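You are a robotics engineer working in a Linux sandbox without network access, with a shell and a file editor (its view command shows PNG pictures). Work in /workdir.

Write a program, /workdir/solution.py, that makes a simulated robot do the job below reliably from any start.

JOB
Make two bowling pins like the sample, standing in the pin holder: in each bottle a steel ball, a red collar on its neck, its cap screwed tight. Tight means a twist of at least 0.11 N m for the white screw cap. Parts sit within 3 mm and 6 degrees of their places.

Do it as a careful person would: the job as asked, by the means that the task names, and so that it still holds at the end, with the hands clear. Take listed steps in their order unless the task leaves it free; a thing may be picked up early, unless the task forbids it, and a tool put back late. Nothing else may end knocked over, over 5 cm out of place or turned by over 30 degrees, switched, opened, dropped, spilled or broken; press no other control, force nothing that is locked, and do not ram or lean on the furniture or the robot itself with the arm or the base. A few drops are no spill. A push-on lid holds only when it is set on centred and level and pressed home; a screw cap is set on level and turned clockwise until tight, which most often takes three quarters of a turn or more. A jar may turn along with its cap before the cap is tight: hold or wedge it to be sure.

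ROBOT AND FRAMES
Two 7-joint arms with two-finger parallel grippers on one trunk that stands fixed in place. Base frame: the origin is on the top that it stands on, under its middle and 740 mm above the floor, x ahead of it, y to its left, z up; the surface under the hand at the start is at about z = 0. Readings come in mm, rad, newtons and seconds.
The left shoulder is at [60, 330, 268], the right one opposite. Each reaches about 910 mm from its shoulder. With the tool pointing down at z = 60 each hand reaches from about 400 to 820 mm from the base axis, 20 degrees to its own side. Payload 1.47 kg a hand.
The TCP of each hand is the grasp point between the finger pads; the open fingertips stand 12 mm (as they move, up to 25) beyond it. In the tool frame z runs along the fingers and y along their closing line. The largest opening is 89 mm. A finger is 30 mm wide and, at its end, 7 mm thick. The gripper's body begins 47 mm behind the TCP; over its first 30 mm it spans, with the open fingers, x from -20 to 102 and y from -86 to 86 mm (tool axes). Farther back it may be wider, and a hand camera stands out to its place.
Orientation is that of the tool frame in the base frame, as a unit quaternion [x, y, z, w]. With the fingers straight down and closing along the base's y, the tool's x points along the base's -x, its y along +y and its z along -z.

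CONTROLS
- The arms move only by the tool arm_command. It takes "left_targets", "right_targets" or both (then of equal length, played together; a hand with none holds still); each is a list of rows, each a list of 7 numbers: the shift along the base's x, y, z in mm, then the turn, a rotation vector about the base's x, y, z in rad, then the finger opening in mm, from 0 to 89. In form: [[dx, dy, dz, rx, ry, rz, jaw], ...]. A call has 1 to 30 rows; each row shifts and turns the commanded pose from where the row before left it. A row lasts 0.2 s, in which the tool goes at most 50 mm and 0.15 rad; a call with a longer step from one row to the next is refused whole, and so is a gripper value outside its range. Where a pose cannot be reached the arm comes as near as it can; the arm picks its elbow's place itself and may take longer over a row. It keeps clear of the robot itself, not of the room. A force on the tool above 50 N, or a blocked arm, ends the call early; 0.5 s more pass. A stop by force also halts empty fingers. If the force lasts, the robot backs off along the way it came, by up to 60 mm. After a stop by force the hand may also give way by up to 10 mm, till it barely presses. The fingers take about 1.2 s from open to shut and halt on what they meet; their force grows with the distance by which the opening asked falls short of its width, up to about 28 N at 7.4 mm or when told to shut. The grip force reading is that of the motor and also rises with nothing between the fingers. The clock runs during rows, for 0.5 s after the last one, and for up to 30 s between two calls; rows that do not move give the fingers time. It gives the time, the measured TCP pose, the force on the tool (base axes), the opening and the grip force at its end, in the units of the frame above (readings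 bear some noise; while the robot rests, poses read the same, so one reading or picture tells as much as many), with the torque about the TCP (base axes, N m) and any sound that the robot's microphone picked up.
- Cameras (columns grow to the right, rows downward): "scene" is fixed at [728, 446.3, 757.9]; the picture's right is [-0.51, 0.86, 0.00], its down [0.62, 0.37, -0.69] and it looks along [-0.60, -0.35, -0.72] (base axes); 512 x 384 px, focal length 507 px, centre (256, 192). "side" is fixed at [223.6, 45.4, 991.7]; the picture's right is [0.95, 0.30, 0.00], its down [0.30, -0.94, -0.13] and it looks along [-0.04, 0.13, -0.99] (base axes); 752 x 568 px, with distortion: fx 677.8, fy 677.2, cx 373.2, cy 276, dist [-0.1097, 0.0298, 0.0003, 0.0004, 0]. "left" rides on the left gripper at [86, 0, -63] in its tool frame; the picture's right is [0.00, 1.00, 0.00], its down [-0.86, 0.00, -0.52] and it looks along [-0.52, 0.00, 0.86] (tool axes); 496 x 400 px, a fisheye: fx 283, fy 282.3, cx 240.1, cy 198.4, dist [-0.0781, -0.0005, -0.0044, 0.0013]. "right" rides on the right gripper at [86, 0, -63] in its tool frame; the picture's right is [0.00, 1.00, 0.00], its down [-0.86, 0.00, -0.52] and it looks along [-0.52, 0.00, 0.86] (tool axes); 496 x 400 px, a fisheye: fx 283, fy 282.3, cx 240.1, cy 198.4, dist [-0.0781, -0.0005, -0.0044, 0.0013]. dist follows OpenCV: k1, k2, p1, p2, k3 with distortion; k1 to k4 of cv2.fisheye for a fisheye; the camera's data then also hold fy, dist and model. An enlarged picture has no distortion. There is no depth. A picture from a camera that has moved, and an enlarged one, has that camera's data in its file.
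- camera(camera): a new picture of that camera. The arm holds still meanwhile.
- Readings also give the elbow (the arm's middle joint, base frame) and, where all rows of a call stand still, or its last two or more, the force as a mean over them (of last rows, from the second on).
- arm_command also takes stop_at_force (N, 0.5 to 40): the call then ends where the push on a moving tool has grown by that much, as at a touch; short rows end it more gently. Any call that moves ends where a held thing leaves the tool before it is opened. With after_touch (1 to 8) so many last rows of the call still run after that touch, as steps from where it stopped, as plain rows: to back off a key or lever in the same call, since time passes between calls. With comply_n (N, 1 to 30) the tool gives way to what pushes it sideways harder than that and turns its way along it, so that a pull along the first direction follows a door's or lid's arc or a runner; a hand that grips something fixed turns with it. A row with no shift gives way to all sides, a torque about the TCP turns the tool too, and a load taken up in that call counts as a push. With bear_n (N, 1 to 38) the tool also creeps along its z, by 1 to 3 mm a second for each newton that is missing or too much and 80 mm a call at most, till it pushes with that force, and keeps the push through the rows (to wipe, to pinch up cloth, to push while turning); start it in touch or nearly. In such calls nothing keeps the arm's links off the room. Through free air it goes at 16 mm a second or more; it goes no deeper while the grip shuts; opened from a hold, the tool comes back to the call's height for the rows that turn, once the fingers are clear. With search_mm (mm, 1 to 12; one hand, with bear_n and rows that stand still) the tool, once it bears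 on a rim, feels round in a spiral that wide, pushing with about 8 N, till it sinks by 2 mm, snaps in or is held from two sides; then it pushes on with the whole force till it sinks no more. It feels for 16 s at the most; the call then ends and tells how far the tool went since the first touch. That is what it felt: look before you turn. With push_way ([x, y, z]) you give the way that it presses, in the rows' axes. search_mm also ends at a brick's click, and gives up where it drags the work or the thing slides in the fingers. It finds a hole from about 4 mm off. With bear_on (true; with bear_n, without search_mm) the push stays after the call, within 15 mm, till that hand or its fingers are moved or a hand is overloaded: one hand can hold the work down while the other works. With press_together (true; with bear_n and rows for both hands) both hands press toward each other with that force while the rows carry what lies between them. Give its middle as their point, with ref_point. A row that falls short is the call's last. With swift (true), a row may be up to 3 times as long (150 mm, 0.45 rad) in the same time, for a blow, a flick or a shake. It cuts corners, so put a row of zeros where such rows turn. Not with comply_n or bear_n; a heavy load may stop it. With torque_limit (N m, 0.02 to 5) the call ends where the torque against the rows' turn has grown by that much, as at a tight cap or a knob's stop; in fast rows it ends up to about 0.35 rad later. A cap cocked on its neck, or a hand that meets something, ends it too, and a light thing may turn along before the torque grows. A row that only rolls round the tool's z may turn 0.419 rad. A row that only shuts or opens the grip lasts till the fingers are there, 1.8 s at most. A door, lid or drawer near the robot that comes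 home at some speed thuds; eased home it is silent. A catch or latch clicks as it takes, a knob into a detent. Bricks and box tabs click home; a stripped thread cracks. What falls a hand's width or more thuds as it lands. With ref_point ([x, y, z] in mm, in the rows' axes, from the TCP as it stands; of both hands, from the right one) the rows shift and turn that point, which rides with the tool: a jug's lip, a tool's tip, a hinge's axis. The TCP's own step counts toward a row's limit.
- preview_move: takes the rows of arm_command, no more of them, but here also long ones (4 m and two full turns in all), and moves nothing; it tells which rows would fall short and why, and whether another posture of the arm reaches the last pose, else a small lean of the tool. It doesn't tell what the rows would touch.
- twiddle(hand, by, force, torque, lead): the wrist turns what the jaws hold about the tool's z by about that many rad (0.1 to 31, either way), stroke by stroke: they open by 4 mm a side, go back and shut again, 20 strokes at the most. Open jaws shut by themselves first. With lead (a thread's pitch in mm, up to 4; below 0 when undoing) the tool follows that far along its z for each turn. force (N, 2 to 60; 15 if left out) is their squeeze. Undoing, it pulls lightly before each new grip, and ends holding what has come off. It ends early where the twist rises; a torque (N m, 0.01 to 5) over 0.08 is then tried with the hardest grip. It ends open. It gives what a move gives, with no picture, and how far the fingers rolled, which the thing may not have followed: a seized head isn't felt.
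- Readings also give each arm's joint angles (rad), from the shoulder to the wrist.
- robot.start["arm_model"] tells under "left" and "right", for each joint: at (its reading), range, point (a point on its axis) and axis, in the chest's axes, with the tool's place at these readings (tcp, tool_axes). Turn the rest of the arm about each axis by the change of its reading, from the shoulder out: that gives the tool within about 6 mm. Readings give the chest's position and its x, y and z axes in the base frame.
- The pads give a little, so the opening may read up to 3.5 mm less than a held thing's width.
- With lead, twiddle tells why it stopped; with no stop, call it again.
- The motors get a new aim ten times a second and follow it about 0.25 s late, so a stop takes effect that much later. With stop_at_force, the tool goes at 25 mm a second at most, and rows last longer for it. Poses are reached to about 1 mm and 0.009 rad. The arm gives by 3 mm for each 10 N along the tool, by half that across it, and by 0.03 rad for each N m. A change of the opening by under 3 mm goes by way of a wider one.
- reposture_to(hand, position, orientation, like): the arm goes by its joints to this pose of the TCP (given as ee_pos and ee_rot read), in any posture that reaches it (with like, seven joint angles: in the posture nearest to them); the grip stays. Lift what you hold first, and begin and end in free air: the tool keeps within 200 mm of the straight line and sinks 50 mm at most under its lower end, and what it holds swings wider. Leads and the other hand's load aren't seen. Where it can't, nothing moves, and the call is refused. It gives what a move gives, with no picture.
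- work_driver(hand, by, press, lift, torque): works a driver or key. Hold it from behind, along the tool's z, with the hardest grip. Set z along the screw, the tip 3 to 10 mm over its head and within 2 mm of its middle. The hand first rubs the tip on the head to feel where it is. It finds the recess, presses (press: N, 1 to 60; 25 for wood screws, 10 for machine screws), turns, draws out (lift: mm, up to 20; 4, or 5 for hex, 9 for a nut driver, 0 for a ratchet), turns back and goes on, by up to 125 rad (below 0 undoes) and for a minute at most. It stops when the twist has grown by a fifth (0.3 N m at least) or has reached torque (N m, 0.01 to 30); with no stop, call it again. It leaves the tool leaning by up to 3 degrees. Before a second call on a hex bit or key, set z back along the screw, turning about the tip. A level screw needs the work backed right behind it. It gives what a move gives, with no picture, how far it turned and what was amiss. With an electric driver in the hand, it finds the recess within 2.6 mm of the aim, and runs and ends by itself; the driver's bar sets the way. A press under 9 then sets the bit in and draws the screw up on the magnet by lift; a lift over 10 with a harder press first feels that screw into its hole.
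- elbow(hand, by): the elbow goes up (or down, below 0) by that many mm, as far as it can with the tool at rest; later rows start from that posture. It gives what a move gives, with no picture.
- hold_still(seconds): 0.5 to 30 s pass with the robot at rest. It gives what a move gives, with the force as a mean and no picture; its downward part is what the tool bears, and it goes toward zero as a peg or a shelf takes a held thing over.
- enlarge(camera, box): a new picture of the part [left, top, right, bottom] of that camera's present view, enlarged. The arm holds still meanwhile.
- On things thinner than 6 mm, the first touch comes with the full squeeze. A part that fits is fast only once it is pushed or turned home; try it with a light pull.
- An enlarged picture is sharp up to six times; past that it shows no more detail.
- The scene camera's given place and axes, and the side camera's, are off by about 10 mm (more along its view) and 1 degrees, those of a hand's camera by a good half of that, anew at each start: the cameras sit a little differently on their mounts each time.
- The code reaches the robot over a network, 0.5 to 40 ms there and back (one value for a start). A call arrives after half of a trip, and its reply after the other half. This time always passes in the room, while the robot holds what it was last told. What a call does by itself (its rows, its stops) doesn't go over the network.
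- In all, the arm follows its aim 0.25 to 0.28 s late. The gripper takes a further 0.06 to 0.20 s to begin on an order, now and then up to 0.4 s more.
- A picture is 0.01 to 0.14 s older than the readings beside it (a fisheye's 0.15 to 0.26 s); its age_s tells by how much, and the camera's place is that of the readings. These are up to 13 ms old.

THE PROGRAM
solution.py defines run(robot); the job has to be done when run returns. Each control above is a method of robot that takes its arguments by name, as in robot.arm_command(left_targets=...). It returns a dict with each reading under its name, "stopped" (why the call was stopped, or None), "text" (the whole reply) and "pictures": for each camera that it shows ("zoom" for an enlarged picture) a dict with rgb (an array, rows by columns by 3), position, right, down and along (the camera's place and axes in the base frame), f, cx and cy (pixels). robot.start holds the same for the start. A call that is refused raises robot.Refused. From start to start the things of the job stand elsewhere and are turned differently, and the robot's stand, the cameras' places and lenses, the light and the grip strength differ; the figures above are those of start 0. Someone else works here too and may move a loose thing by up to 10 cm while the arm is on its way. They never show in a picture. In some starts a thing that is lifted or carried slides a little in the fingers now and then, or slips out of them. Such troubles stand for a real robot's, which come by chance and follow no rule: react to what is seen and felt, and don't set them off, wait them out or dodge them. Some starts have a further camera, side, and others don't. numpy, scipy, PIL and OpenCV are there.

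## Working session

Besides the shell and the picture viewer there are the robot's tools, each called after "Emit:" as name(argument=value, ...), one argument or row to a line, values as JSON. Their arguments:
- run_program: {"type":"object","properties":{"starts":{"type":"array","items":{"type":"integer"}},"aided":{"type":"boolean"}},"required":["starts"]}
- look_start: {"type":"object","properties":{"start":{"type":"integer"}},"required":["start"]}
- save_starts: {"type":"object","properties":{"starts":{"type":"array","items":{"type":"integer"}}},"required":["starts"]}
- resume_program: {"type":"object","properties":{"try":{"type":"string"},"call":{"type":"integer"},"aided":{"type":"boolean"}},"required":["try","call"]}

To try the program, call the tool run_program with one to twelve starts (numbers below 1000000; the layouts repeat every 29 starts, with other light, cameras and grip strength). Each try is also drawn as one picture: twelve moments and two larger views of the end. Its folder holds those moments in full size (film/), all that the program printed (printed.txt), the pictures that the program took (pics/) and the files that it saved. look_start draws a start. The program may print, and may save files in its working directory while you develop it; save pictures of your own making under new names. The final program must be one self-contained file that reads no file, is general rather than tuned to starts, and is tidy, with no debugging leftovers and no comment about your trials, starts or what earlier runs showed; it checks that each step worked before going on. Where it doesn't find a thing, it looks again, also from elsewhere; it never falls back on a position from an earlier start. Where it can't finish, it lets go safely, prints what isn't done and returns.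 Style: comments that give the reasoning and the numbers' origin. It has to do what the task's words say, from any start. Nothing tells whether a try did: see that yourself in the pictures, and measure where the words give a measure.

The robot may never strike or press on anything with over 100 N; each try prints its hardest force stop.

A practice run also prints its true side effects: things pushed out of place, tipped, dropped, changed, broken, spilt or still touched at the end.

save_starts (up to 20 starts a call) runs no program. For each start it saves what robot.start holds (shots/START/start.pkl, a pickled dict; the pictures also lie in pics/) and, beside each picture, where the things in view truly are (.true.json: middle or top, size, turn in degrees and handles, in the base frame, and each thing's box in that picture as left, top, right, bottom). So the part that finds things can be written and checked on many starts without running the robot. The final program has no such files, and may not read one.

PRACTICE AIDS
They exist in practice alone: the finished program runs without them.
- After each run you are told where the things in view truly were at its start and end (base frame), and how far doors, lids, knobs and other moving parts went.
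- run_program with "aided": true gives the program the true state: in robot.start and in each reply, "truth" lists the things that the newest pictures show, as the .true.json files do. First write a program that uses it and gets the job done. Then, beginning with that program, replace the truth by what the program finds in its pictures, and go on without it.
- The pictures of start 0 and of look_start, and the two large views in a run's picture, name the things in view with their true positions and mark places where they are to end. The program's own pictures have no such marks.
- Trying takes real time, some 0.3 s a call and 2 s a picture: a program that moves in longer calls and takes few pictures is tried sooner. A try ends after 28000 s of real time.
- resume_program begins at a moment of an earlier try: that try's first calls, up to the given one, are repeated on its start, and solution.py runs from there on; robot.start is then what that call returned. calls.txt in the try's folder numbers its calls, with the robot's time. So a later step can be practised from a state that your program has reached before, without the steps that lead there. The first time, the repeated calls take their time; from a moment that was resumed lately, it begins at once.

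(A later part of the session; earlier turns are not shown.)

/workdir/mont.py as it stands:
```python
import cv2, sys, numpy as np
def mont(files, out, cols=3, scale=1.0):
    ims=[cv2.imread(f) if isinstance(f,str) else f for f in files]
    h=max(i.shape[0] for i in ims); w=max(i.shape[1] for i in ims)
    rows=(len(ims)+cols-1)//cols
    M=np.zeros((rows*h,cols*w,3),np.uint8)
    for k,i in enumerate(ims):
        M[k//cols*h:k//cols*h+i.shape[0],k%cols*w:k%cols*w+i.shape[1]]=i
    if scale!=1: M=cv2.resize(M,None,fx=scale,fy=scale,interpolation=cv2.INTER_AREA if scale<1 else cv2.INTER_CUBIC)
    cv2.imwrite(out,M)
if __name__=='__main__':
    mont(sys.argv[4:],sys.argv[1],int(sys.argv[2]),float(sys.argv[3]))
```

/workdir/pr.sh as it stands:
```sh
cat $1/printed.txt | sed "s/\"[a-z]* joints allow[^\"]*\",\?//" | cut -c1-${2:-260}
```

```bash
cd /workdir; d=$(ls -d runs/* | tail -1); echo $d; bash pr.sh $d 400 | head -24 | grep -v holder; tail -1 $d/calls.txt; python3 mont.py v/a.png 4 0.75 $d/pics/*zoom.png
```

```text
runs/010_start25
[!at bottle] t=4.4 p=[399.0, -31.6, 74.8] F=[-0.7, 0.8, 0.9] T=[0.03, -0.01, 0.01] w=60.0 q7=-2.683 []
[!grip] t=6.1 p=[398.8, -31.7, 74.9] F=[-0.03, -0.24, 0.2] T=[-0.02, -0.02, 0.02] w=38.9 q7=-2.683 []
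   T empty white bottle [219.0, 149.0, 162.0] yaw -50.0 tilt 0 [106.0, 218.0] {}
[!over] t=11.2 p=[221.2, 148.7, 102.0] F=[0.5, -0.6, 0.0] T=[0.01, 0.02, 0.01] w=38.9 q7=-2.096 []
[!bear] t=16.9 p=[220.1, 148.4, 86.8] F=[-0.43, 0.97, 4.07] T=[0.0, 0.04, 0.01] w=38.4 q7=-2.077 ['the right tool went since the first touch: [-1.4, -1.6, -8.7]', 'stopped in row 5 (right hand): it sank and bears again, or is held from two sides; the commanded pose is now the measured one']
   T empty white bottle [220.0, 148.0, 68.0] yaw -55.0 tilt 0 [12.0, 124.0] {}
[!at ball] t=24.8 p=[396.2, 77.0, 27.4] F=[-0.1, -0.3, 0.1] T=[-0.01, -0.04, 0.03] w=34.3 q7=-2.452 []
[!grip] t=26.6 p=[396.1, 77.1, 28.4] F=[-0.03, 0.16, -0.06] T=[0.04, 0.06, -0.01] w=16.0 q7=-2.452 []
   T empty white bottle [220.0, 148.0, 68.0] yaw -55.0 tilt 0 [12.0, 124.0] {}
   T steel ball [219.0, 150.0, 159.0] yaw -104.0 tilt 2 [151.0, 168.0] {}
[!over] t=31.3 p=[218.6, 149.9, 153.2] F=[-0.4, -0.6, -0.6] T=[-0.04, 0.02, 0.01] w=16.0 q7=-2.107 []
[grip] t=32.8 p=[218.6, 149.9, 153.1] F=[0.17, 0.09, -0.1] T=[0.01, 0.02, 0.0] w=28.6 q7=-2.107 ['heard: thud']
   T empty white bottle [220.0, 149.0, 68.0] yaw -61.0 tilt 0 [12.0, 124.0] {}
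   T steel ball [220.0, 149.0, 24.0] yaw -164.0 tilt 170 [14.0, 33.0] {}
[!at collar] t=39.4 p=[343.3, 99.8, 31.3] F=[0.6, 0.5, -0.4] T=[0.03, -0.01, 0.0] w=55.1 q7=-2.33 []
[!grip] t=41.1 p=[343.3, 99.8, 31.4] F=[-0.09, -0.01, -0.13] T=[0.0, -0.02, 0.01] w=35.8 q7=-2.33 []
   T empty white bottle [220.0, 149.0, 68.0] yaw -61.0 tilt 0 [12.0, 124.0] {}
   T steel ball [220.0, 149.0, 24.0] yaw -164.0 tilt 170 [14.0, 33.0] {}
   T red collar [222.0, 152.0, 160.0] yaw -97.0 tilt 0 [155.0, 165.0] {}
[!over] t=45.5 p=[222.5, 152.3, 152.6] F=[-0.3, 0.9, -0.3] T=[-0.02, 0.02, 0.02] w=35.8 q7=-2.112 []
[!bear] t=48.5 p=[222.9, 152.2, 149.1] F=[0.12, -0.15, 2.2] T=[-0.01, 0.0, 0.02] w=35.8 q7=-2.11 []
   T empty white bottle [220.0, 149.0, 68.0] yaw -61.0 tilt 0 [12.0, 124.0] {}
   T steel ball [220.0, 149.0, 23.0] yaw -164.0 tilt 170 [14.0, 33.0] {}
69 68.9 s enlarge
```

View /workdir/v/a.png

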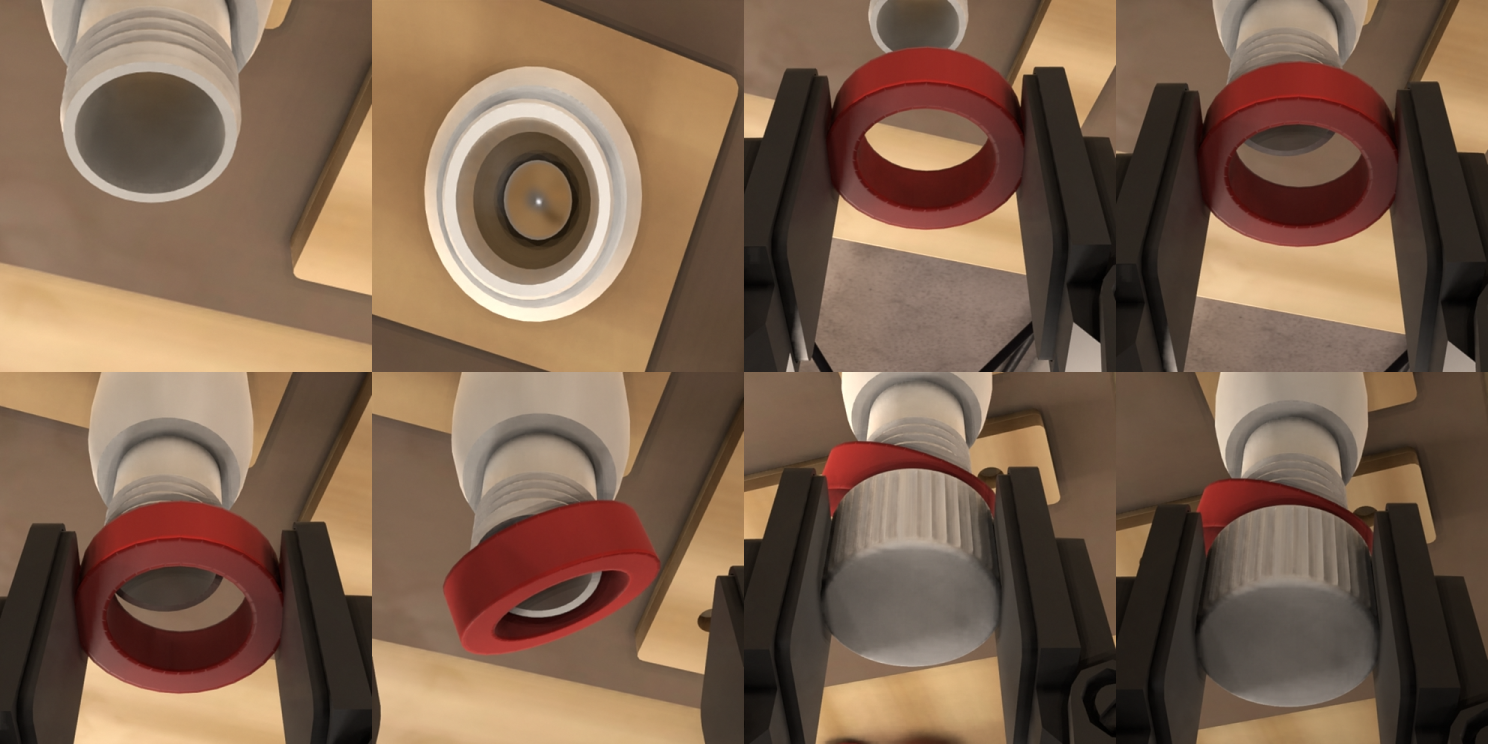

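```bash
cd /workdir; ls; cat kin.py; cat dev.py; cat solution.py; cat show.py; cat pr.sh; cat mont.py
```

```text
__pycache__
dev.py
k0.py
kin.py
mont.py
pics
pr.sh
runs
shots
show.py
solution.py
start0
t1.py
t2.py
t3.py
t4.py
t5.py
v
import numpy as np, cv2
from scipy.spatial.transform import Rotation as Rot
SIGN={'left':np.array([-1,1,-1,1,-1,1,-1.]),'right':np.ones(7)}
SH={'left':np.array([60,330,268.]),'right':np.array([60,-330,268.])}
LO=np.array([-3.054,-2.024,-3.054,-.052,-3.054,-1.658,-3.054]);HI=np.array([3.054,2.059,3.054,3.159,3.054,3.106,3.054])
UP=np.array([52.5,0,293]);FO=np.array([-77.5,0,342.5]);HA=np.array([-76,0,246.8]);FLIP=np.diag([-1.,-1,1])
def rz(a):
    c,s=np.cos(a),np.sin(a);o=np.zeros_like(c);return np.stack([c,-s,o,s,c,o,o,o,o+1],-1).reshape(np.shape(a)+(3,3))
def ry(a):
    c,s=np.cos(a),np.sin(a);o=np.zeros_like(c);return np.stack([c,o,s,o,o+1,o,-s,o,c],-1).reshape(np.shape(a)+(3,3))
def frames(h,q):
    t=np.asarray(q)*SIGN[h];R=[rz(t[...,0])]
    for j in range(1,7): R.append(R[-1]@(ry if j%2 else rz)(t[...,j]))
    S=SH[h]+0*t[...,:3];E=S+R[2]@UP;W=E+R[3]@FO;T=W+R[5]@HA
    R[6]=R[6]@FLIP
    return R,[S,S,S,E,W,W,T]
def fk(h,q):
    R,P=frames(h,q);return P[6],R[6]
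def ik(h,p,Rt,n=180):
    t7=np.tile(np.linspace(LO[6],HI[6],n),2);br=np.repeat([1,-1],n)
    R6=Rt@FLIP@rz(-t7);W=p-SH[h]-R6@HA
    a,b=np.linalg.norm(UP),np.linalg.norm(FO)
    c=((W**2).sum(1)-a*a-b*b)/(2*a*b)
    t4=np.arctan2(UP[0],UP[2])-np.arctan2(FO[0],FO[2])+np.arccos(np.clip(c,-1,1))
    w4=ry(-t4)@UP+FO;w6=np.einsum('nji,nj->ni',R6,W)
    s5=-w6[:,1]/w4[:,0];ok=(abs(c)<1)&(abs(s5)<1);s5=np.clip(s5,-1,1)
    t5=np.arctan2(s5,br*np.sqrt(1-s5**2))
    t6=np.arctan2(w4[:,0]*np.cos(t5),w4[:,2])-np.arctan2(w6[:,0],w6[:,2])
    R3=R6@ry(-t6)@rz(-t5)@ry(-t4)
    out=[]
    for s in(1,-1):
        t=np.stack([np.arctan2(s*R3[:,1,2],s*R3[:,0,2]),s*np.arccos(np.clip(R3[:,2,2],-1,1)),np.arctan2(s*R3[:,2,1],-s*R3[:,2,0]),t4,t5,(t6+np.pi)%(2*np.pi)-np.pi,t7],1)*SIGN[h]
        out.append(t[ok&((t>LO)&(t<HI)).all(1)])
    return np.vstack(out)
def project(c,P):
    v=(np.asarray(P,float)-c['position'])@np.array([c['right'],c['down'],c['along']]).T
    r=np.hypot(v[...,0],v[...,1])+1e-9
    if c.get('model')=='fisheye':
        t=np.arctan2(r,v[...,2]);k=c['dist'];s=t*(1+k[0]*t**2+k[1]*t**4+k[2]*t**6+k[3]*t**8)/r
    elif 'dist' in c:
        t=r/v[...,2];k=c['dist'];s=(1+k[0]*t**2+k[1]*t**4)/v[...,2]
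    else: s=1/v[...,2]
    return v[...,:2]*s[...,None]*[c['f'],c.get('fy',c['f'])]+[c['cx'],c['cy']]
def load(png):
    import json
    c=json.load(open(png[:-4]+'.json'));c={k:np.array(v) if isinstance(v,list) else v for k,v in c.items()}
    c['rgb']=cv2.imread(png)[...,::-1].copy();return c
if __name__=='__main__':
    import pickle
    np.set_printoptions(precision=3,suppress=True,linewidth=150)
    for s in (0,3,12):
        d=pickle.load(open(f'shots/{s}/start.pkl','rb'))
        for h in SH:
            q=d['arm_model'][h]['at'];p,R=fk(h,q);print(p,d[h+'_ee_pos'],frames(h,q)[1][3],d[h+'_elbow'])
            Q=ik(h,p,R);e=np.abs(Q-q).max(1);print(len(Q),e.min(),np.abs(fk(h,Q)[0]-p).max(),np.abs(fk(h,Q)[1]-R).max())
def rays(c,u):
    u=(np.asarray(u,float)-[c['cx'],c['cy']])/[c['f'],c.get('fy',c['f'])]
    r=np.linalg.norm(u,axis=-1,keepdims=True)+1e-12
    k=c.get('dist',[0]*4);t=r.copy()
    if c.get('model')=='fisheye':
        for _ in range(8): t=r/(1+k[0]*t**2+k[1]*t**4+k[2]*t**6+k[3]*t**8)
        v=np.concatenate([u/r*np.sin(t),np.cos(t)],-1)
    else:
        for _ in range(8): t=r/(1+k[0]*t**2+k[1]*t**4)
        v=np.concatenate([u/r*t,t*0+1],-1)
    return v@np.array([c['right'],c['down'],c['along']])
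def onplane(c,u,z):
    d=rays(c,u);return c['position']+d*((z-c['position'][2])/d[...,2:])
import numpy as np, time
from scipy.spatial.transform import Rotation as Rot
np.set_printoptions(precision=2,suppress=True,linewidth=150)
def down(yaw=0, lean=0):
    return (Rot.from_euler('z',yaw)*Rot.from_quat([0,1,0,0])*Rot.from_euler('y',lean))
class H:
    def __init__(s, robot):
        s.robot=robot; s.r=robot.start; s.jaw={h:min(89,s.r[h+'_gripper_width']) for h in('left','right')}
    def pose(s,h): return np.array(s.r[h+'_ee_pos']), Rot.from_quat(s.r[h+'_ee_rot'])
    def call(s,name,tag='',h=None,**k):
        r=getattr(s.robot,name)(**k)
        if 't' in r: s.r=r
        h=h or k.get('hand')
        extra=[l for l in r['text'].split('\n') if not l.startswith(('left_','right_','chest','t:'))]
        if h and 't' in r:
            print(f"[{tag}] t={r['t']} {h} p={r[h+'_ee_pos']} q={r[h+'_ee_rot']} F={r.get(h+'_mean force',r[h+'_force'])} T={r[h+'_ft_torque']} w={r[h+'_gripper_width']} g={r[h+'_gripper_force']} stop={r['stopped']}",extra)
        else: print(f'[{tag}]',extra)
        return r
    def rows(s,h,rows,tag='',**k):
        s.jaw[h]=rows[-1][6]
        return s.call('arm_command',tag,h,**{h+'_targets':[[float(x) for x in r] for r in rows]},**k)
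    def go(s,h,p=None,R=None,jaw=None,step=35,tag='go',rest=2,**k):
        p0,R0=s.pose(h); p=p0 if p is None else np.array(p,float); R=R0 if R is None else R
        jaw=s.jaw[h] if jaw is None else jaw
        d=p-p0; w=(R*R0.inv()).as_rotvec()
        n=max(1,int(np.ceil(max(np.linalg.norm(d)/step,np.linalg.norm(w)/0.14))))
        rows=[[*(d/n),*(w/n),jaw]]*n+[[0]*6+[jaw]]*rest
        for i in range(0,len(rows),30): r=s.rows(h,rows[i:i+30],tag,**k)
        return r
    def grip(s,h,jaw,tag='grip'): return s.rows(h,[[0]*6+[jaw]]*3,tag)
    def truth(s,r=None):
        r=r or s.r
        for t in r.get('truth',[]):
            if 'shirt' not in t['name'] and 'board' not in t['name']: print('   T',t['name'],t['centre'],'yaw',t.get('yaw'),'tilt',t.get('tilt'),t.get('foot_top_z'),{k:v for k,v in t.items() if k not in('name','centre','size','yaw','tilt','foot_top_z','box')})
    def zoom_at(s,cam,p,half=45):
        c=s.cam(cam); v=np.array([c['right'],c['down'],c['along']])@(np.array(p)-c['position'])
        if c.get('model')=='fisheye':
            r=np.hypot(*v[:2]); th=np.arctan2(r,v[2]); u=v[:2]/r*th*(1+c['dist'][0]*th**2)
        else: u=v[:2]/v[2]
        u=u*c['f']+[c['cx'],c['cy']]
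        return s.call('enlarge','zoom '+cam,camera=cam,box=[float(max(0,u[0]-half)),float(max(0,u[1]-half)),float(min(c['rgb'].shape[1],u[0]+half)),float(min(c['rgb'].shape[0],u[1]+half))])
    def cam(s,cam):
        if cam in('scene','side'): return s.robot.start['pictures'][cam] if cam in s.robot.start.get('pictures',{}) else s.robot.camera(camera=cam)['pictures'][cam]
        return s.robot.camera(camera=cam)['pictures'][cam]
    def exact(s,h,p,R=None,jaw=None,tol=0.3,**k):
        R=s.pose(h)[1] if R is None else R
        s.go(h,p,R,jaw,**k)
        for _ in range(3):
            if np.linalg.norm(s.pose(h)[0]-p)<tol: break
            s.go(h,p,R,tag='  fix',rest=1)
    def look(s,h,p,half=45):
        r=s.zoom_at(h,p,half); s.truth2(r,p); return r
    def truth2(s,r,p):
        for t in r.get('truth',[]):
            if 'shirt' not in t['name'] and 'board' not in t['name'] and np.hypot(*(np.array(t['centre'])-p)[:2])<45: print('   T',t['name'],t['centre'],'yaw',t.get('yaw'),'tilt',t.get('tilt'),t.get('foot_top_z'),{k:v for k,v in t.items() if k not in('name','centre','size','yaw','tilt','foot_top_z','box')})
class H2(H):
    """tracks the commanded pose; quiet"""
    def __init__(s,robot):
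        super().__init__(robot); s.cmd={h:s.pose(h) for h in('left','right')}; s.quiet=True
    def call(s,name,tag='',h=None,**k):
        r=getattr(s.robot,name)(**k)
        if 't' in r: s.r=r
        h=h or k.get('hand')
        extra=[l for l in r['text'].split('\n') if not l.startswith(('left_','right_','chest','t:','stops so','hardest')) and 'joints allow' not in l]
        if h and 't' in r and (extra or tag.startswith('!')):
            print(f"[{tag}] t={r['t']} p={r[h+'_ee_pos']} F={r.get(h+'_mean force',r[h+'_force'])} T={r[h+'_ft_torque']} w={r[h+'_gripper_width']} q7={r[h+'_joint angles'][6]}",[e[:230] for e in extra])
        return r
    def rows(s,h,rows,tag='',**k):
        r=super().rows(h,rows,tag,**k)
        p,R=s.cmd[h]
        for w in rows: p=p+w[:3]; R=Rot.from_rotvec(w[3:6])*R
        s.cmd[h]=(p,R)
        if r['stopped'] or 'reach' in r['text'] or 'bear_n' in k or 'comply_n' in k: s.cmd[h]=s.pose(h)
        return r
    def go(s,h,p=None,R=None,jaw=None,step=35,tag='go',rest=1,**k):
        p0,R0=s.cmd[h]; p=p0 if p is None else np.array(p,float)
        jaw=s.jaw[h] if jaw is None else jaw
        d=p-p0; w=np.zeros(3) if R is None else (R*R0.inv()).as_rotvec()
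        n=max(1,int(np.ceil(max(np.linalg.norm(d)/step,np.linalg.norm(w)/0.14))))
        rows=[[*(d/n),*(w/n),jaw]]*n+[[0]*6+[jaw]]*rest
        for i in range(0,len(rows),30): r=s.rows(h,rows[i:i+30],tag,**k)
        return r
    def where(s,name,p):
        r=s.robot.camera(camera='side')
        c=[np.array(t['centre']) for t in r['truth'] if name in t['name']]
        return min(c,key=lambda a:np.linalg.norm(a[:2]-p))
    def near(s,p,cam='side'):
        s.truth2(s.robot.camera(camera=cam),np.array([*p,0]))
import sys; sys.path.insert(0,'/workdir')
from dev import *
def run(robot):
    s=H2(robot); R='right'; L='left'; D=down(0.3); X,Y=220,150; Z=[0,0,0,0,0,0]
    def pick(name,p,z,jaw,zc):
        s.go(R,[*p,180],D,jaw=jaw); s.go(R,[*p,z+45]); c=s.where(name,p)
        if np.linalg.norm(c[:2]-p)>2: print('moved',c); z+=c[2]-zc; s.go(R,[*p,180]); p=c[:2]; s.go(R,[*p,180])
        s.go(R,[*p,z],step=20,tag='!at '+name); s.grip(R,0,'!grip'); s.go(R,[*p,180]); s.go(R,[X,Y,180]); s.near([X,Y],R)
    pick('bottle',[399,-32],75,60,56)
    s.go(R,[X,Y,103],tag='!over')
    s.rows(R,[Z+[0]]*5,'!bear',bear_n=6,search_mm=4); s.grip(R,55); s.go(R,[X,Y,170]); s.near([X,Y],R)
    s.zoom_at(R,[X,Y,124])
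    pick('ball',[395,76],27.5,35,8)
    s.go(R,[X,Y,152],tag='!over'); s.grip(R,28); s.go(R,[X,Y,170]); s.near([X,Y],R)
    s.go(R,[X+83,Y+26,190]); s.zoom_at(R,[X,Y,120],40)
    pick('collar',[344,99],32,55,11)
    s.zoom_at(R,[X,Y,160],70); s.go(R,[X,Y,153],tag='!over'); s.zoom_at(R,[X,Y,130],70)
    s.rows(R,[Z+[0]]*12,'!bear',bear_n=3); s.near([X,Y],R); s.zoom_at(R,[X,Y,110],70)
    s.grip(R,50); s.go(R,[X,Y,170]); s.near([X,Y],R); s.zoom_at(R,[X,Y,110],60)
    D=down(1.3)
    pick('cap',[256,278],35,50,16)
    s.go(R,[X,Y,156],tag='!over'); s.zoom_at(R,[X,Y,130],70)
    s.rows(R,[Z+[0]]*8,'!bear',bear_n=4); s.near([X,Y],R); s.zoom_at(R,[X,Y,120],70)
import pickle, json, glob, sys
for s in map(int,sys.argv[1:]):
    th={}
    for f in sorted(glob.glob(f'shots/{s}/pics/*.true.json')):
        for t in json.load(open(f))['things']:
            th[(t['name'],tuple(t['centre']))]=t
    d=pickle.load(open(f'shots/{s}/start.pkl','rb'))
    print('START',s,d['left_ee_pos'],d['right_ee_pos'],d['chest position'],list(d['pictures']))
    out=[]
    for k in sorted(th):
        t=th[k]
        n=t['name'].replace('empty white ','').replace('white screw ','').replace('steel ','').replace('red collar','collar')
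        out.append(f"{n}{[int(x) for x in t['centre']]}"+(f" y{t['yaw']:.0f}" if 'pin' in n else '')+(f" T{t['tilt']}" if t.get('tilt') else ''))
    print('   ','; '.join(out))
cat $1/printed.txt | sed "s/\"[a-z]* joints allow[^\"]*\",\?//" | cut -c1-${2:-260}
import cv2, sys, numpy as np
def mont(files, out, cols=3, scale=1.0):
    ims=[cv2.imread(f) if isinstance(f,str) else f for f in files]
    h=max(i.shape[0] for i in ims); w=max(i.shape[1] for i in ims)
    rows=(len(ims)+cols-1)//cols
    M=np.zeros((rows*h,cols*w,3),np.uint8)
    for k,i in enumerate(ims):
        M[k//cols*h:k//cols*h+i.shape[0],k%cols*w:k%cols*w+i.shape[1]]=i
    if scale!=1: M=cv2.resize(M,None,fx=scale,fy=scale,interpolation=cv2.INTER_AREA if scale<1 else cv2.INTER_CUBIC)
    cv2.imwrite(out,M)
if __name__=='__main__':
    mont(sys.argv[4:],sys.argv[1],int(sys.argv[2]),float(sys.argv[3]))
```

View /workdir/start0/pics/000_scene.png

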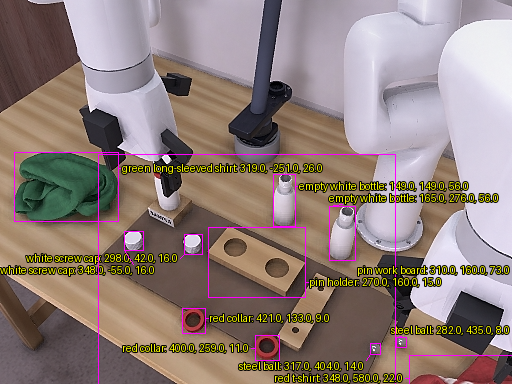

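```bash
cd /workdir; ls runs; cat runs/010*/calls.txt | cut -c1-150 | head -90; python3 show.py $(seq 0 28)
```

```text
003_start0
004_start0
005_start0
006_start16
007_start3
008_start25
009_start25
010_start25
1 1.8 s arm_command
2 3.0 s arm_command
3 3.0 s camera
4 4.4 s arm_command
5 6.1 s arm_command
6 7.5 s arm_command
7 9.8 s arm_command
8 9.9 s camera
9 11.2 s arm_command
10 16.9 s arm_command
11 18.4 s arm_command
12 19.8 s arm_command
13 19.8 s camera
14 19.9 s camera
15 19.9 s enlarge
16 21.9 s arm_command
17 23.4 s arm_command
18 23.5 s camera
19 24.8 s arm_command
20 26.6 s arm_command
21 28.3 s arm_command
22 30.3 s arm_command
23 30.3 s camera
24 31.3 s arm_command
25 32.8 s arm_command
26 33.8 s arm_command
27 33.8 s camera
28 35.2 s arm_command
29 35.2 s camera
30 35.2 s enlarge
31 36.6 s arm_command
32 38.0 s arm_command
33 38.0 s camera
34 39.4 s arm_command
35 41.1 s arm_command
36 42.9 s arm_command
37 44.4 s arm_command
38 44.4 s camera
39 44.5 s camera
40 44.5 s enlarge
41 45.5 s arm_command
42 45.5 s camera
43 45.6 s enlarge
44 48.5 s arm_command
45 48.5 s camera
46 48.6 s camera
47 48.6 s enlarge
48 50.2 s arm_command
49 51.1 s arm_command
50 51.2 s camera
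51 51.2 s camera
52 51.3 s enlarge
53 53.6 s arm_command
54 55.0 s arm_command
55 55.0 s camera
56 56.4 s arm_command
57 57.7 s arm_command
58 60.1 s arm_command
59 61.8 s arm_command
60 63.6 s arm_command
61 65.5 s arm_command
62 65.5 s camera
63 66.5 s arm_command
64 66.5 s camera
65 66.6 s enlarge
66 68.8 s arm_command
67 68.8 s camera
68 68.8 s camera
69 68.9 s enlarge
START 0 [427.3, 477.4, 297.9] [387.6, 56.9, 282.3] [0.1, -0.0, 268.0] ['scene', 'right', 'left', 'side']
    bottle[149, 149, 56]; bottle[165, 276, 56]; folded t-shirt[89, 550, 31]; folded t-shirt[90, 558, 10]; green long-sleeved shirt[319, -251, 26]; pin holder[270, 160, 15] y90; pin work board[310, 160, 73] y90; collar[400, 259, 11]; collar[421, 133, 9] T12; red t-shirt[348, 580, 22]; ball[282, 435, 8]; ball[317, 404, 14]; cap[298, 42, 16]; cap[348, -55, 16]
START 1 [435.2, 470.6, 251.5] [389.7, 39.4, 342.3] [-0.1, -0.0, 268.1] ['scene', 'right', 'left', 'side']
    bottle[167, 115, 56]; bottle[461, 233, 56]; folded t-shirt[89, 550, 31]; folded t-shirt[89, 558, 10]; green long-sleeved shirt[319, -251, 26]; pin holder[270, 160, 15] y90; pin work board[310, 160, 73] y90; collar[359, 171, 11]; collar[453, 99, 5]; red t-shirt[348, 580, 22]; ball[171, -7, 8]; ball[390, 22, 14]; cap[206, 297, 15] T22; cap[408, 352, 16]
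START 2 [366.2, 481.2, 309.6] [459.8, 52.1, 263.3] [-0.1, 0.1, 267.9] ['scene', 'right', 'left', 'side']
    bottle[454, 65, 56]; bottle[479, 144, 19] T90; folded t-shirt[89, 550, 31]; folded t-shirt[90, 558, 10]; green long-sleeved shirt[319, -251, 26]; pin holder[270, 160, 15] y90; pin work board[310, 160, 73] y90; collar[453, 315, 5]; collar[454, 195, 5]; red t-shirt[348, 580, 22]; ball[271, 504, 8] T129; ball[340, 349, 14]; cap[168, -16, 10]; cap[313, -28, 16]
START 3 [410.2, 492.3, 331.5] [462.4, 18.1, 284.3] [-0.0, 0.0, 268.1] ['scene', 'right', 'left', 'side']
    bottle[403, 145, 56]; bottle[416, 240, 56]; pin holder[220, 110, 15] y90; pin work board[260, 110, 73] y90; collar[265, 310, 11]; collar[363, 328, 10] T18; red t-shirt[298, 530, 22]; ball[275, 322, 24]; ball[319, 102, 14]; cap[96, 141, 10]; cap[325, 10, 16]
START 4 [336.5, 444.4, 356.2] [389.2, 42.9, 326.8] [0.0, 0.1, 268.1] ['scene', 'right', 'left', 'side']
    bottle[403, -5, 62]; bottle[457, 204, 56]; folded t-shirt[89, 550, 31]; folded t-shirt[90, 558, 10]; green long-sleeved shirt[319, -251, 26]; pin holder[270, 160, 15] y90; pin work board[310, 160, 73] y90; collar[120, 233, 5]; collar[390, 385, 11]; red t-shirt[348, 580, 22]; ball[181, 121, 8]; ball[201, 239, 8]; cap[282, 420, 13] T15; cap[307, -56, 16]
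START 5 [453.8, 436.6, 275.3] [462.3, -22.4, 264.5] [-0.0, 0.2, 268.0] ['scene', 'right', 'left', 'side']
    bottle[115, -15, 56]; bottle[281, 38, 62]; green long-sleeved shirt[319, -251, 26]; pin holder[270, 160, 15] y90; pin work board[310, 160, 73] y90; collar[143, 205, 5]; collar[387, 196, 11]; red t-shirt[348, 580, 22]; ball[238, 388, 14]; ball[426, 150, 8]; cap[408, -45, 16]; cap[452, 200, 10]
START 6 [466.1, 468.2, 346.1] [541.4, -40.1, 264.3] [0.1, 0.0, 268.0] ['scene', 'right', 'left', 'side']
    bottle[252, -44, 62]; bottle[335, 38, 62]; green long-sleeved shirt[269, -301, 26]; pin holder[220, 110, 15] y90; pin work board[260, 110, 73] y90; collar[87, 60, 5]; collar[374, 256, 8] T11; red t-shirt[298, 530, 22]; ball[114, 13, 8]; ball[296, 133, 14]; cap[303, 364, 15] T22; cap[409, 155, 10]
START 7 [364.2, 550.3, 292.6] [462.9, 11.9, 264.3] [0.0, 0.0, 268.0] ['scene', 'right', 'left', 'side']
    bottle[105, 143, 56]; bottle[345, -36, 62]; folded t-shirt[89, 550, 31]; folded t-shirt[90, 558, 10]; green long-sleeved shirt[319, -251, 26]; pin holder[270, 160, 15] y90; pin work board[310, 160, 73] y90; collar[336, 398, 11]; collar[403, 260, 11]; red t-shirt[348, 580, 22]; ball[184, 210, 8]; ball[192, 359, 8]; cap[394, 387, 16]; cap[448, -10, 10]
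START 8 [327.1, 422.0, 356.4] [460.4, 47.6, 270.8] [0.1, 0.1, 268.1] ['scene', 'right', 'left', 'side']
    bottle[324, -22, 62]; bottle[471, 98, 19] T90; folded t-shirt[89, 550, 31]; folded t-shirt[90, 558, 10]; green long-sleeved shirt[319, -251, 26]; pin holder[270, 160, 15] y90; pin work board[310, 160, 73] y90; collar[400, 262, 11]; collar[447, 133, 5]; red t-shirt[348, 580, 22]; ball[147, 167, 8] T106; ball[296, 378, 14]; cap[132, 191, 10]; cap[289, 429, 10]
START 9 [350.5, 302.2, 330.0] [380.9, -91.0, 329.0] [-0.0, -0.1, 268.0] ['scene', 'right', 'left', 'side']
    bottle[101, 173, 56]; bottle[417, 217, 56]; green long-sleeved shirt[269, -251, 26]; pin holder[220, 160, 15] y90; pin work board[260, 160, 73] y90; collar[355, 367, 11]; collar[363, 137, 10] T18; red t-shirt[298, 580, 22]; ball[126, 29, 8]; ball[273, -39, 14]; cap[283, 43, 16]; cap[355, -49, 16]
START 10 [427.0, 474.7, 262.9] [503.7, 17.7, 259.1] [0.1, 0.0, 268.1] ['scene', 'right', 'left', 'side']
    bottle[363, 123, 62]; bottle[431, 53, 56]; folded t-shirt[89, 550, 31]; folded t-shirt[90, 558, 10]; green long-sleeved shirt[319, -251, 26]; pin holder[270, 160, 15] y90; pin work board[310, 160, 73] y90; collar[139, 135, 5]; collar[466, 295, 5]; red t-shirt[348, 580, 22]; ball[287, 403, 14]; ball[349, 284, 26]; cap[229, 371, 16]; cap[414, 192, 15] T21
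START 11 [418.0, 478.0, 252.8] [387.6, 56.5, 286.8] [0.1, 0.3, 267.9] ['scene', 'right', 'left', 'side']
    bottle[297, 453, 62]; bottle[407, 147, 56]; green long-sleeved shirt[269, -151, 26]; pin holder[220, 260, 15] y90; pin work board[260, 260, 73] y90; collar[343, 231, 11]; collar[386, 412, 5]; red t-shirt[298, 680, 22]; ball[112, 215, 8]; ball[152, 372, 8]; cap[372, 56, 13] T14; cap[420, 319, 10]
START 12 [68.2, 730.4, 356.4] [459.0, 58.3, 257.8] [-0.1, 0.1, 268.0] ['scene', 'right', 'left', 'side']
    bottle[84, 216, 56]; bottle[117, 111, 56]; folded t-shirt[39, 700, 31]; folded t-shirt[40, 708, 10]; green long-sleeved shirt[269, -101, 26]; pin holder[220, 310, 15] y90; pin work board[260, 310, 73] y90; collar[31, 464, 5]; collar[113, 407, 5]; red t-shirt[298, 730, 22]; ball[225, 475, 14]; ball[258, 584, 8]; cap[326, 239, 16]; cap[379, 388, 10]
START 13 [68.1, 730.5, 342.6] [389.2, 43.9, 319.7] [-0.1, -0.2, 268.2] ['scene', 'right', 'left', 'side']
    bottle[125, 244, 56]; bottle[405, 236, 56]; folded t-shirt[39, 600, 31]; folded t-shirt[39, 608, 10]; green long-sleeved shirt[269, -201, 26]; pin holder[220, 210, 15] y90; pin work board[260, 210, 73] y90; collar[300, 492, 5]; collar[325, 261, 11]; red t-shirt[298, 630, 22]; ball[180, 396, 14]; ball[265, 391, 14]; cap[108, 56, 10]; cap[307, -15, 16]
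START 14 [367.7, 408.4, 321.0] [455.5, 81.8, 253.7] [0.1, 0.0, 267.9] ['scene', 'right', 'left', 'side']
    bottle[135, 155, 56]; bottle[374, 332, 62]; green long-sleeved shirt[319, -151, 26]; pin holder[270, 260, 15] y90; pin work board[310, 260, 73] y90; collar[275, 536, 5]; collar[449, 358, 5]; red t-shirt[348, 680, 22]; ball[159, 452, 8]; ball[165, 497, 8]; cap[399, 249, 16]; cap[400, 187, 16]
START 15 [379.0, 432.6, 323.2] [389.8, 39.4, 307.8] [-0.0, -0.1, 267.9] ['scene', 'right', 'left', 'side']
    bottle[103, 137, 56]; bottle[106, 67, 56]; pin holder[220, 110, 15] y90; pin work board[260, 110, 73] y90; collar[30, 232, 5]; collar[234, 285, 11]; red t-shirt[298, 530, 22]; ball[299, 120, 14]; ball[389, 32, 8]; cap[320, -84, 16]; cap[350, 119, 16]
START 16 [340.8, 430.5, 356.5] [389.1, 44.0, 284.1] [0.1, -0.3, 268.1] ['scene', 'right', 'left', 'side']
    bottle[404, 86, 62]; bottle[466, 263, 56]; folded t-shirt[89, 600, 31]; green long-sleeved shirt[319, -201, 26]; pin holder[270, 210, 15] y90; pin work board[310, 210, 73] y90; collar[204, 331, 10] T15; collar[377, 206, 11]; red t-shirt[348, 630, 22]; ball[408, 297, 14]; ball[455, 149, 8]; cap[303, 68, 16]; cap[408, 382, 16]
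START 17 [466.7, 451.8, 266.8] [462.3, 19.4, 291.1] [0.0, 0.0, 267.9] ['scene', 'right', 'left', 'side']
    bottle[90, 14, 56]; bottle[324, 66, 62]; green long-sleeved shirt[269, -251, 26]; pin holder[220, 160, 15] y90; pin work board[260, 160, 73] y90; collar[80, 196, 5]; collar[208, 399, 11]; red t-shirt[298, 580, 22]; ball[266, -24, 14]; ball[411, 69, 8]; cap[344, 370, 16]; cap[405, 117, 10]
START 18 [396.0, 366.4, 299.6] [462.8, -0.8, 340.5] [0.1, 0.0, 268.1] ['scene', 'right', 'left', 'side']
    bottle[354, -48, 62]; bottle[376, 337, 62]; folded t-shirt[89, 550, 31]; green long-sleeved shirt[319, -251, 26]; pin holder[270, 160, 15] y90; pin work board[310, 160, 73] y90; collar[156, 265, 5]; collar[465, 246, 5]; red t-shirt[348, 580, 22]; ball[175, 78, 8]; ball[408, 234, 14]; cap[220, 279, 16]; cap[449, 102, 10]
START 19 [388.0, 447.0, 308.6] [462.2, 22.5, 299.4] [0.0, -0.1, 268.0] ['scene', 'right', 'left', 'side']
    bottle[341, 136, 62]; bottle[392, 253, 56]; green long-sleeved shirt[269, -201, 26]; pin holder[220, 210, 15] y90; pin work board[260, 210, 73] y90; collar[110, 234, 5]; collar[372, 375, 9] T12; red t-shirt[298, 630, 22]; ball[132, 44, 8]; ball[381, 73, 8]; cap[286, 270, 16]; cap[352, 309, 16]
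START 20 [451.2, 490.5, 255.3] [462.9, 4.8, 292.3] [0.0, 0.1, 268.1] ['scene', 'right', 'left', 'side']
    bottle[415, -88, 56]; bottle[428, 41, 19] T90; pin holder[220, 110, 15] y90; pin work board[260, 110, 73] y90; collar[57, 134, 5]; collar[294, 336, 11]; red t-shirt[298, 530, 22]; ball[84, 135, 8]; ball[148, -6, 8]; cap[140, 188, 10]; cap[402, 82, 10]
START 21 [443.2, 463.0, 288.8] [462.5, 11.3, 350.0] [-0.2, -0.0, 268.1] ['scene', 'right', 'left', 'side']
    bottle[369, 187, 62]; bottle[486, 23, 19] T90; folded t-shirt[89, 550, 31]; green long-sleeved shirt[319, -251, 26]; pin holder[270, 160, 15] y90; pin work board[310, 160, 73] y90; collar[169, 301, 5]; collar[201, 389, 9] T13; red t-shirt[348, 580, 22]; ball[179, 169, 8]; ball[319, 408, 14]; cap[370, 386, 16]; cap[435, 151, 10]
START 22 [68.3, 730.5, 356.2] [462.6, 10.5, 320.5] [0.1, -0.0, 268.1] ['scene', 'right', 'left', 'side']
    bottle[386, 346, 62]; bottle[395, 72, 62]; folded t-shirt[89, 650, 31]; folded t-shirt[90, 658, 10]; green long-sleeved shirt[319, -151, 26]; pin holder[270, 260, 15] y90; pin work board[310, 260, 73] y90; collar[270, 535, 5]; collar[423, 478, 9] T11; red t-shirt[348, 680, 22]; ball[171, 502, 8]; ball[186, 434, 8]; cap[464, 150, 10]; cap[470, 278, 10]
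START 23 [390.4, 508.0, 325.6] [489.7, 36.2, 273.3] [0.2, -0.2, 267.7] ['scene', 'right', 'left', 'side']
    bottle[136, 232, 56]; bottle[382, -32, 62]; folded t-shirt[89, 550, 31]; folded t-shirt[90, 558, 10]; green long-sleeved shirt[319, -251, 26]; pin holder[270, 160, 15] y90; pin work board[310, 160, 73] y90; collar[159, 136, 5]; collar[464, 231, 5]; red t-shirt[348, 580, 22]; ball[370, 328, 14]; ball[377, 164, 14]; cap[352, 415, 14] T21; cap[464, 57, 10]
START 24 [267.2, 411.3, 286.7] [499.0, 48.4, 273.3] [-0.0, 0.0, 267.7] ['scene', 'right', 'left', 'side']
    bottle[287, -117, 62]; bottle[402, 82, 56]; folded t-shirt[39, 500, 31]; folded t-shirt[40, 508, 10]; pin holder[220, 110, 15] y90; pin work board[260, 110, 73] y90; collar[202, 313, 11]; collar[359, 308, 11]; red t-shirt[298, 530, 22]; ball[312, 236, 26]; ball[383, 199, 8]; cap[97, 207, 10]; cap[148, 9, 13] T14
START 25 [420.8, 483.2, 274.5] [461.8, 27.3, 319.7] [0.1, -0.1, 268.0] ['scene', 'right', 'left', 'side']
    bottle[136, -44, 56]; bottle[399, -32, 56]; pin holder[220, 110, 15] y90; pin work board[260, 110, 73] y90; collar[113, 230, 5]; collar[344, 99, 11]; red t-shirt[298, 530, 22]; ball[377, 277, 8]; ball[395, 76, 8]; cap[149, 85, 13] T14; cap[256, 278, 16]
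START 26 [359.5, 428.4, 336.7] [511.8, 32.3, 252.7] [0.1, -0.0, 268.0] ['scene', 'right', 'left', 'side']
    bottle[382, -12, 62]; bottle[403, 147, 62]; folded t-shirt[89, 550, 31]; folded t-shirt[90, 558, 10]; green long-sleeved shirt[319, -251, 26]; pin holder[270, 160, 15] y90; pin work board[310, 160, 73] y90; collar[143, 182, 5]; collar[341, 434, 5]; red t-shirt[348, 580, 22]; ball[190, 297, 8]; ball[352, 123, 14]; cap[154, 71, 10]; cap[408, 368, 16]
START 27 [368.2, 534.9, 356.3] [388.6, 47.5, 320.3] [0.1, -0.2, 267.9] ['scene', 'right', 'left', 'side']
    bottle[278, 125, 62]; bottle[355, 57, 62]; folded t-shirt[89, 650, 31]; green long-sleeved shirt[319, -151, 26]; pin holder[270, 260, 15] y90; pin work board[310, 260, 73] y90; collar[452, 206, 5]; collar[458, 328, 5]; red t-shirt[348, 680, 22]; ball[196, 228, 8]; ball[335, 341, 14]; cap[97, 429, 10]; cap[420, 102, 13] T15
START 28 [326.8, 492.4, 356.3] [388.0, 53.3, 318.9] [0.2, 0.0, 267.8] ['scene', 'right', 'left', 'side']
    bottle[250, 103, 62]; bottle[380, 169, 56]; green long-sleeved shirt[269, -101, 26]; pin holder[220, 310, 15] y90; pin work board[260, 310, 73] y90; collar[314, 332, 11]; collar[358, 485, 11]; red t-shirt[298, 730, 22]; ball[113, 192, 8]; ball[388, 404, 8]; cap[74, 452, 10]; cap[397, 580, 10]
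```

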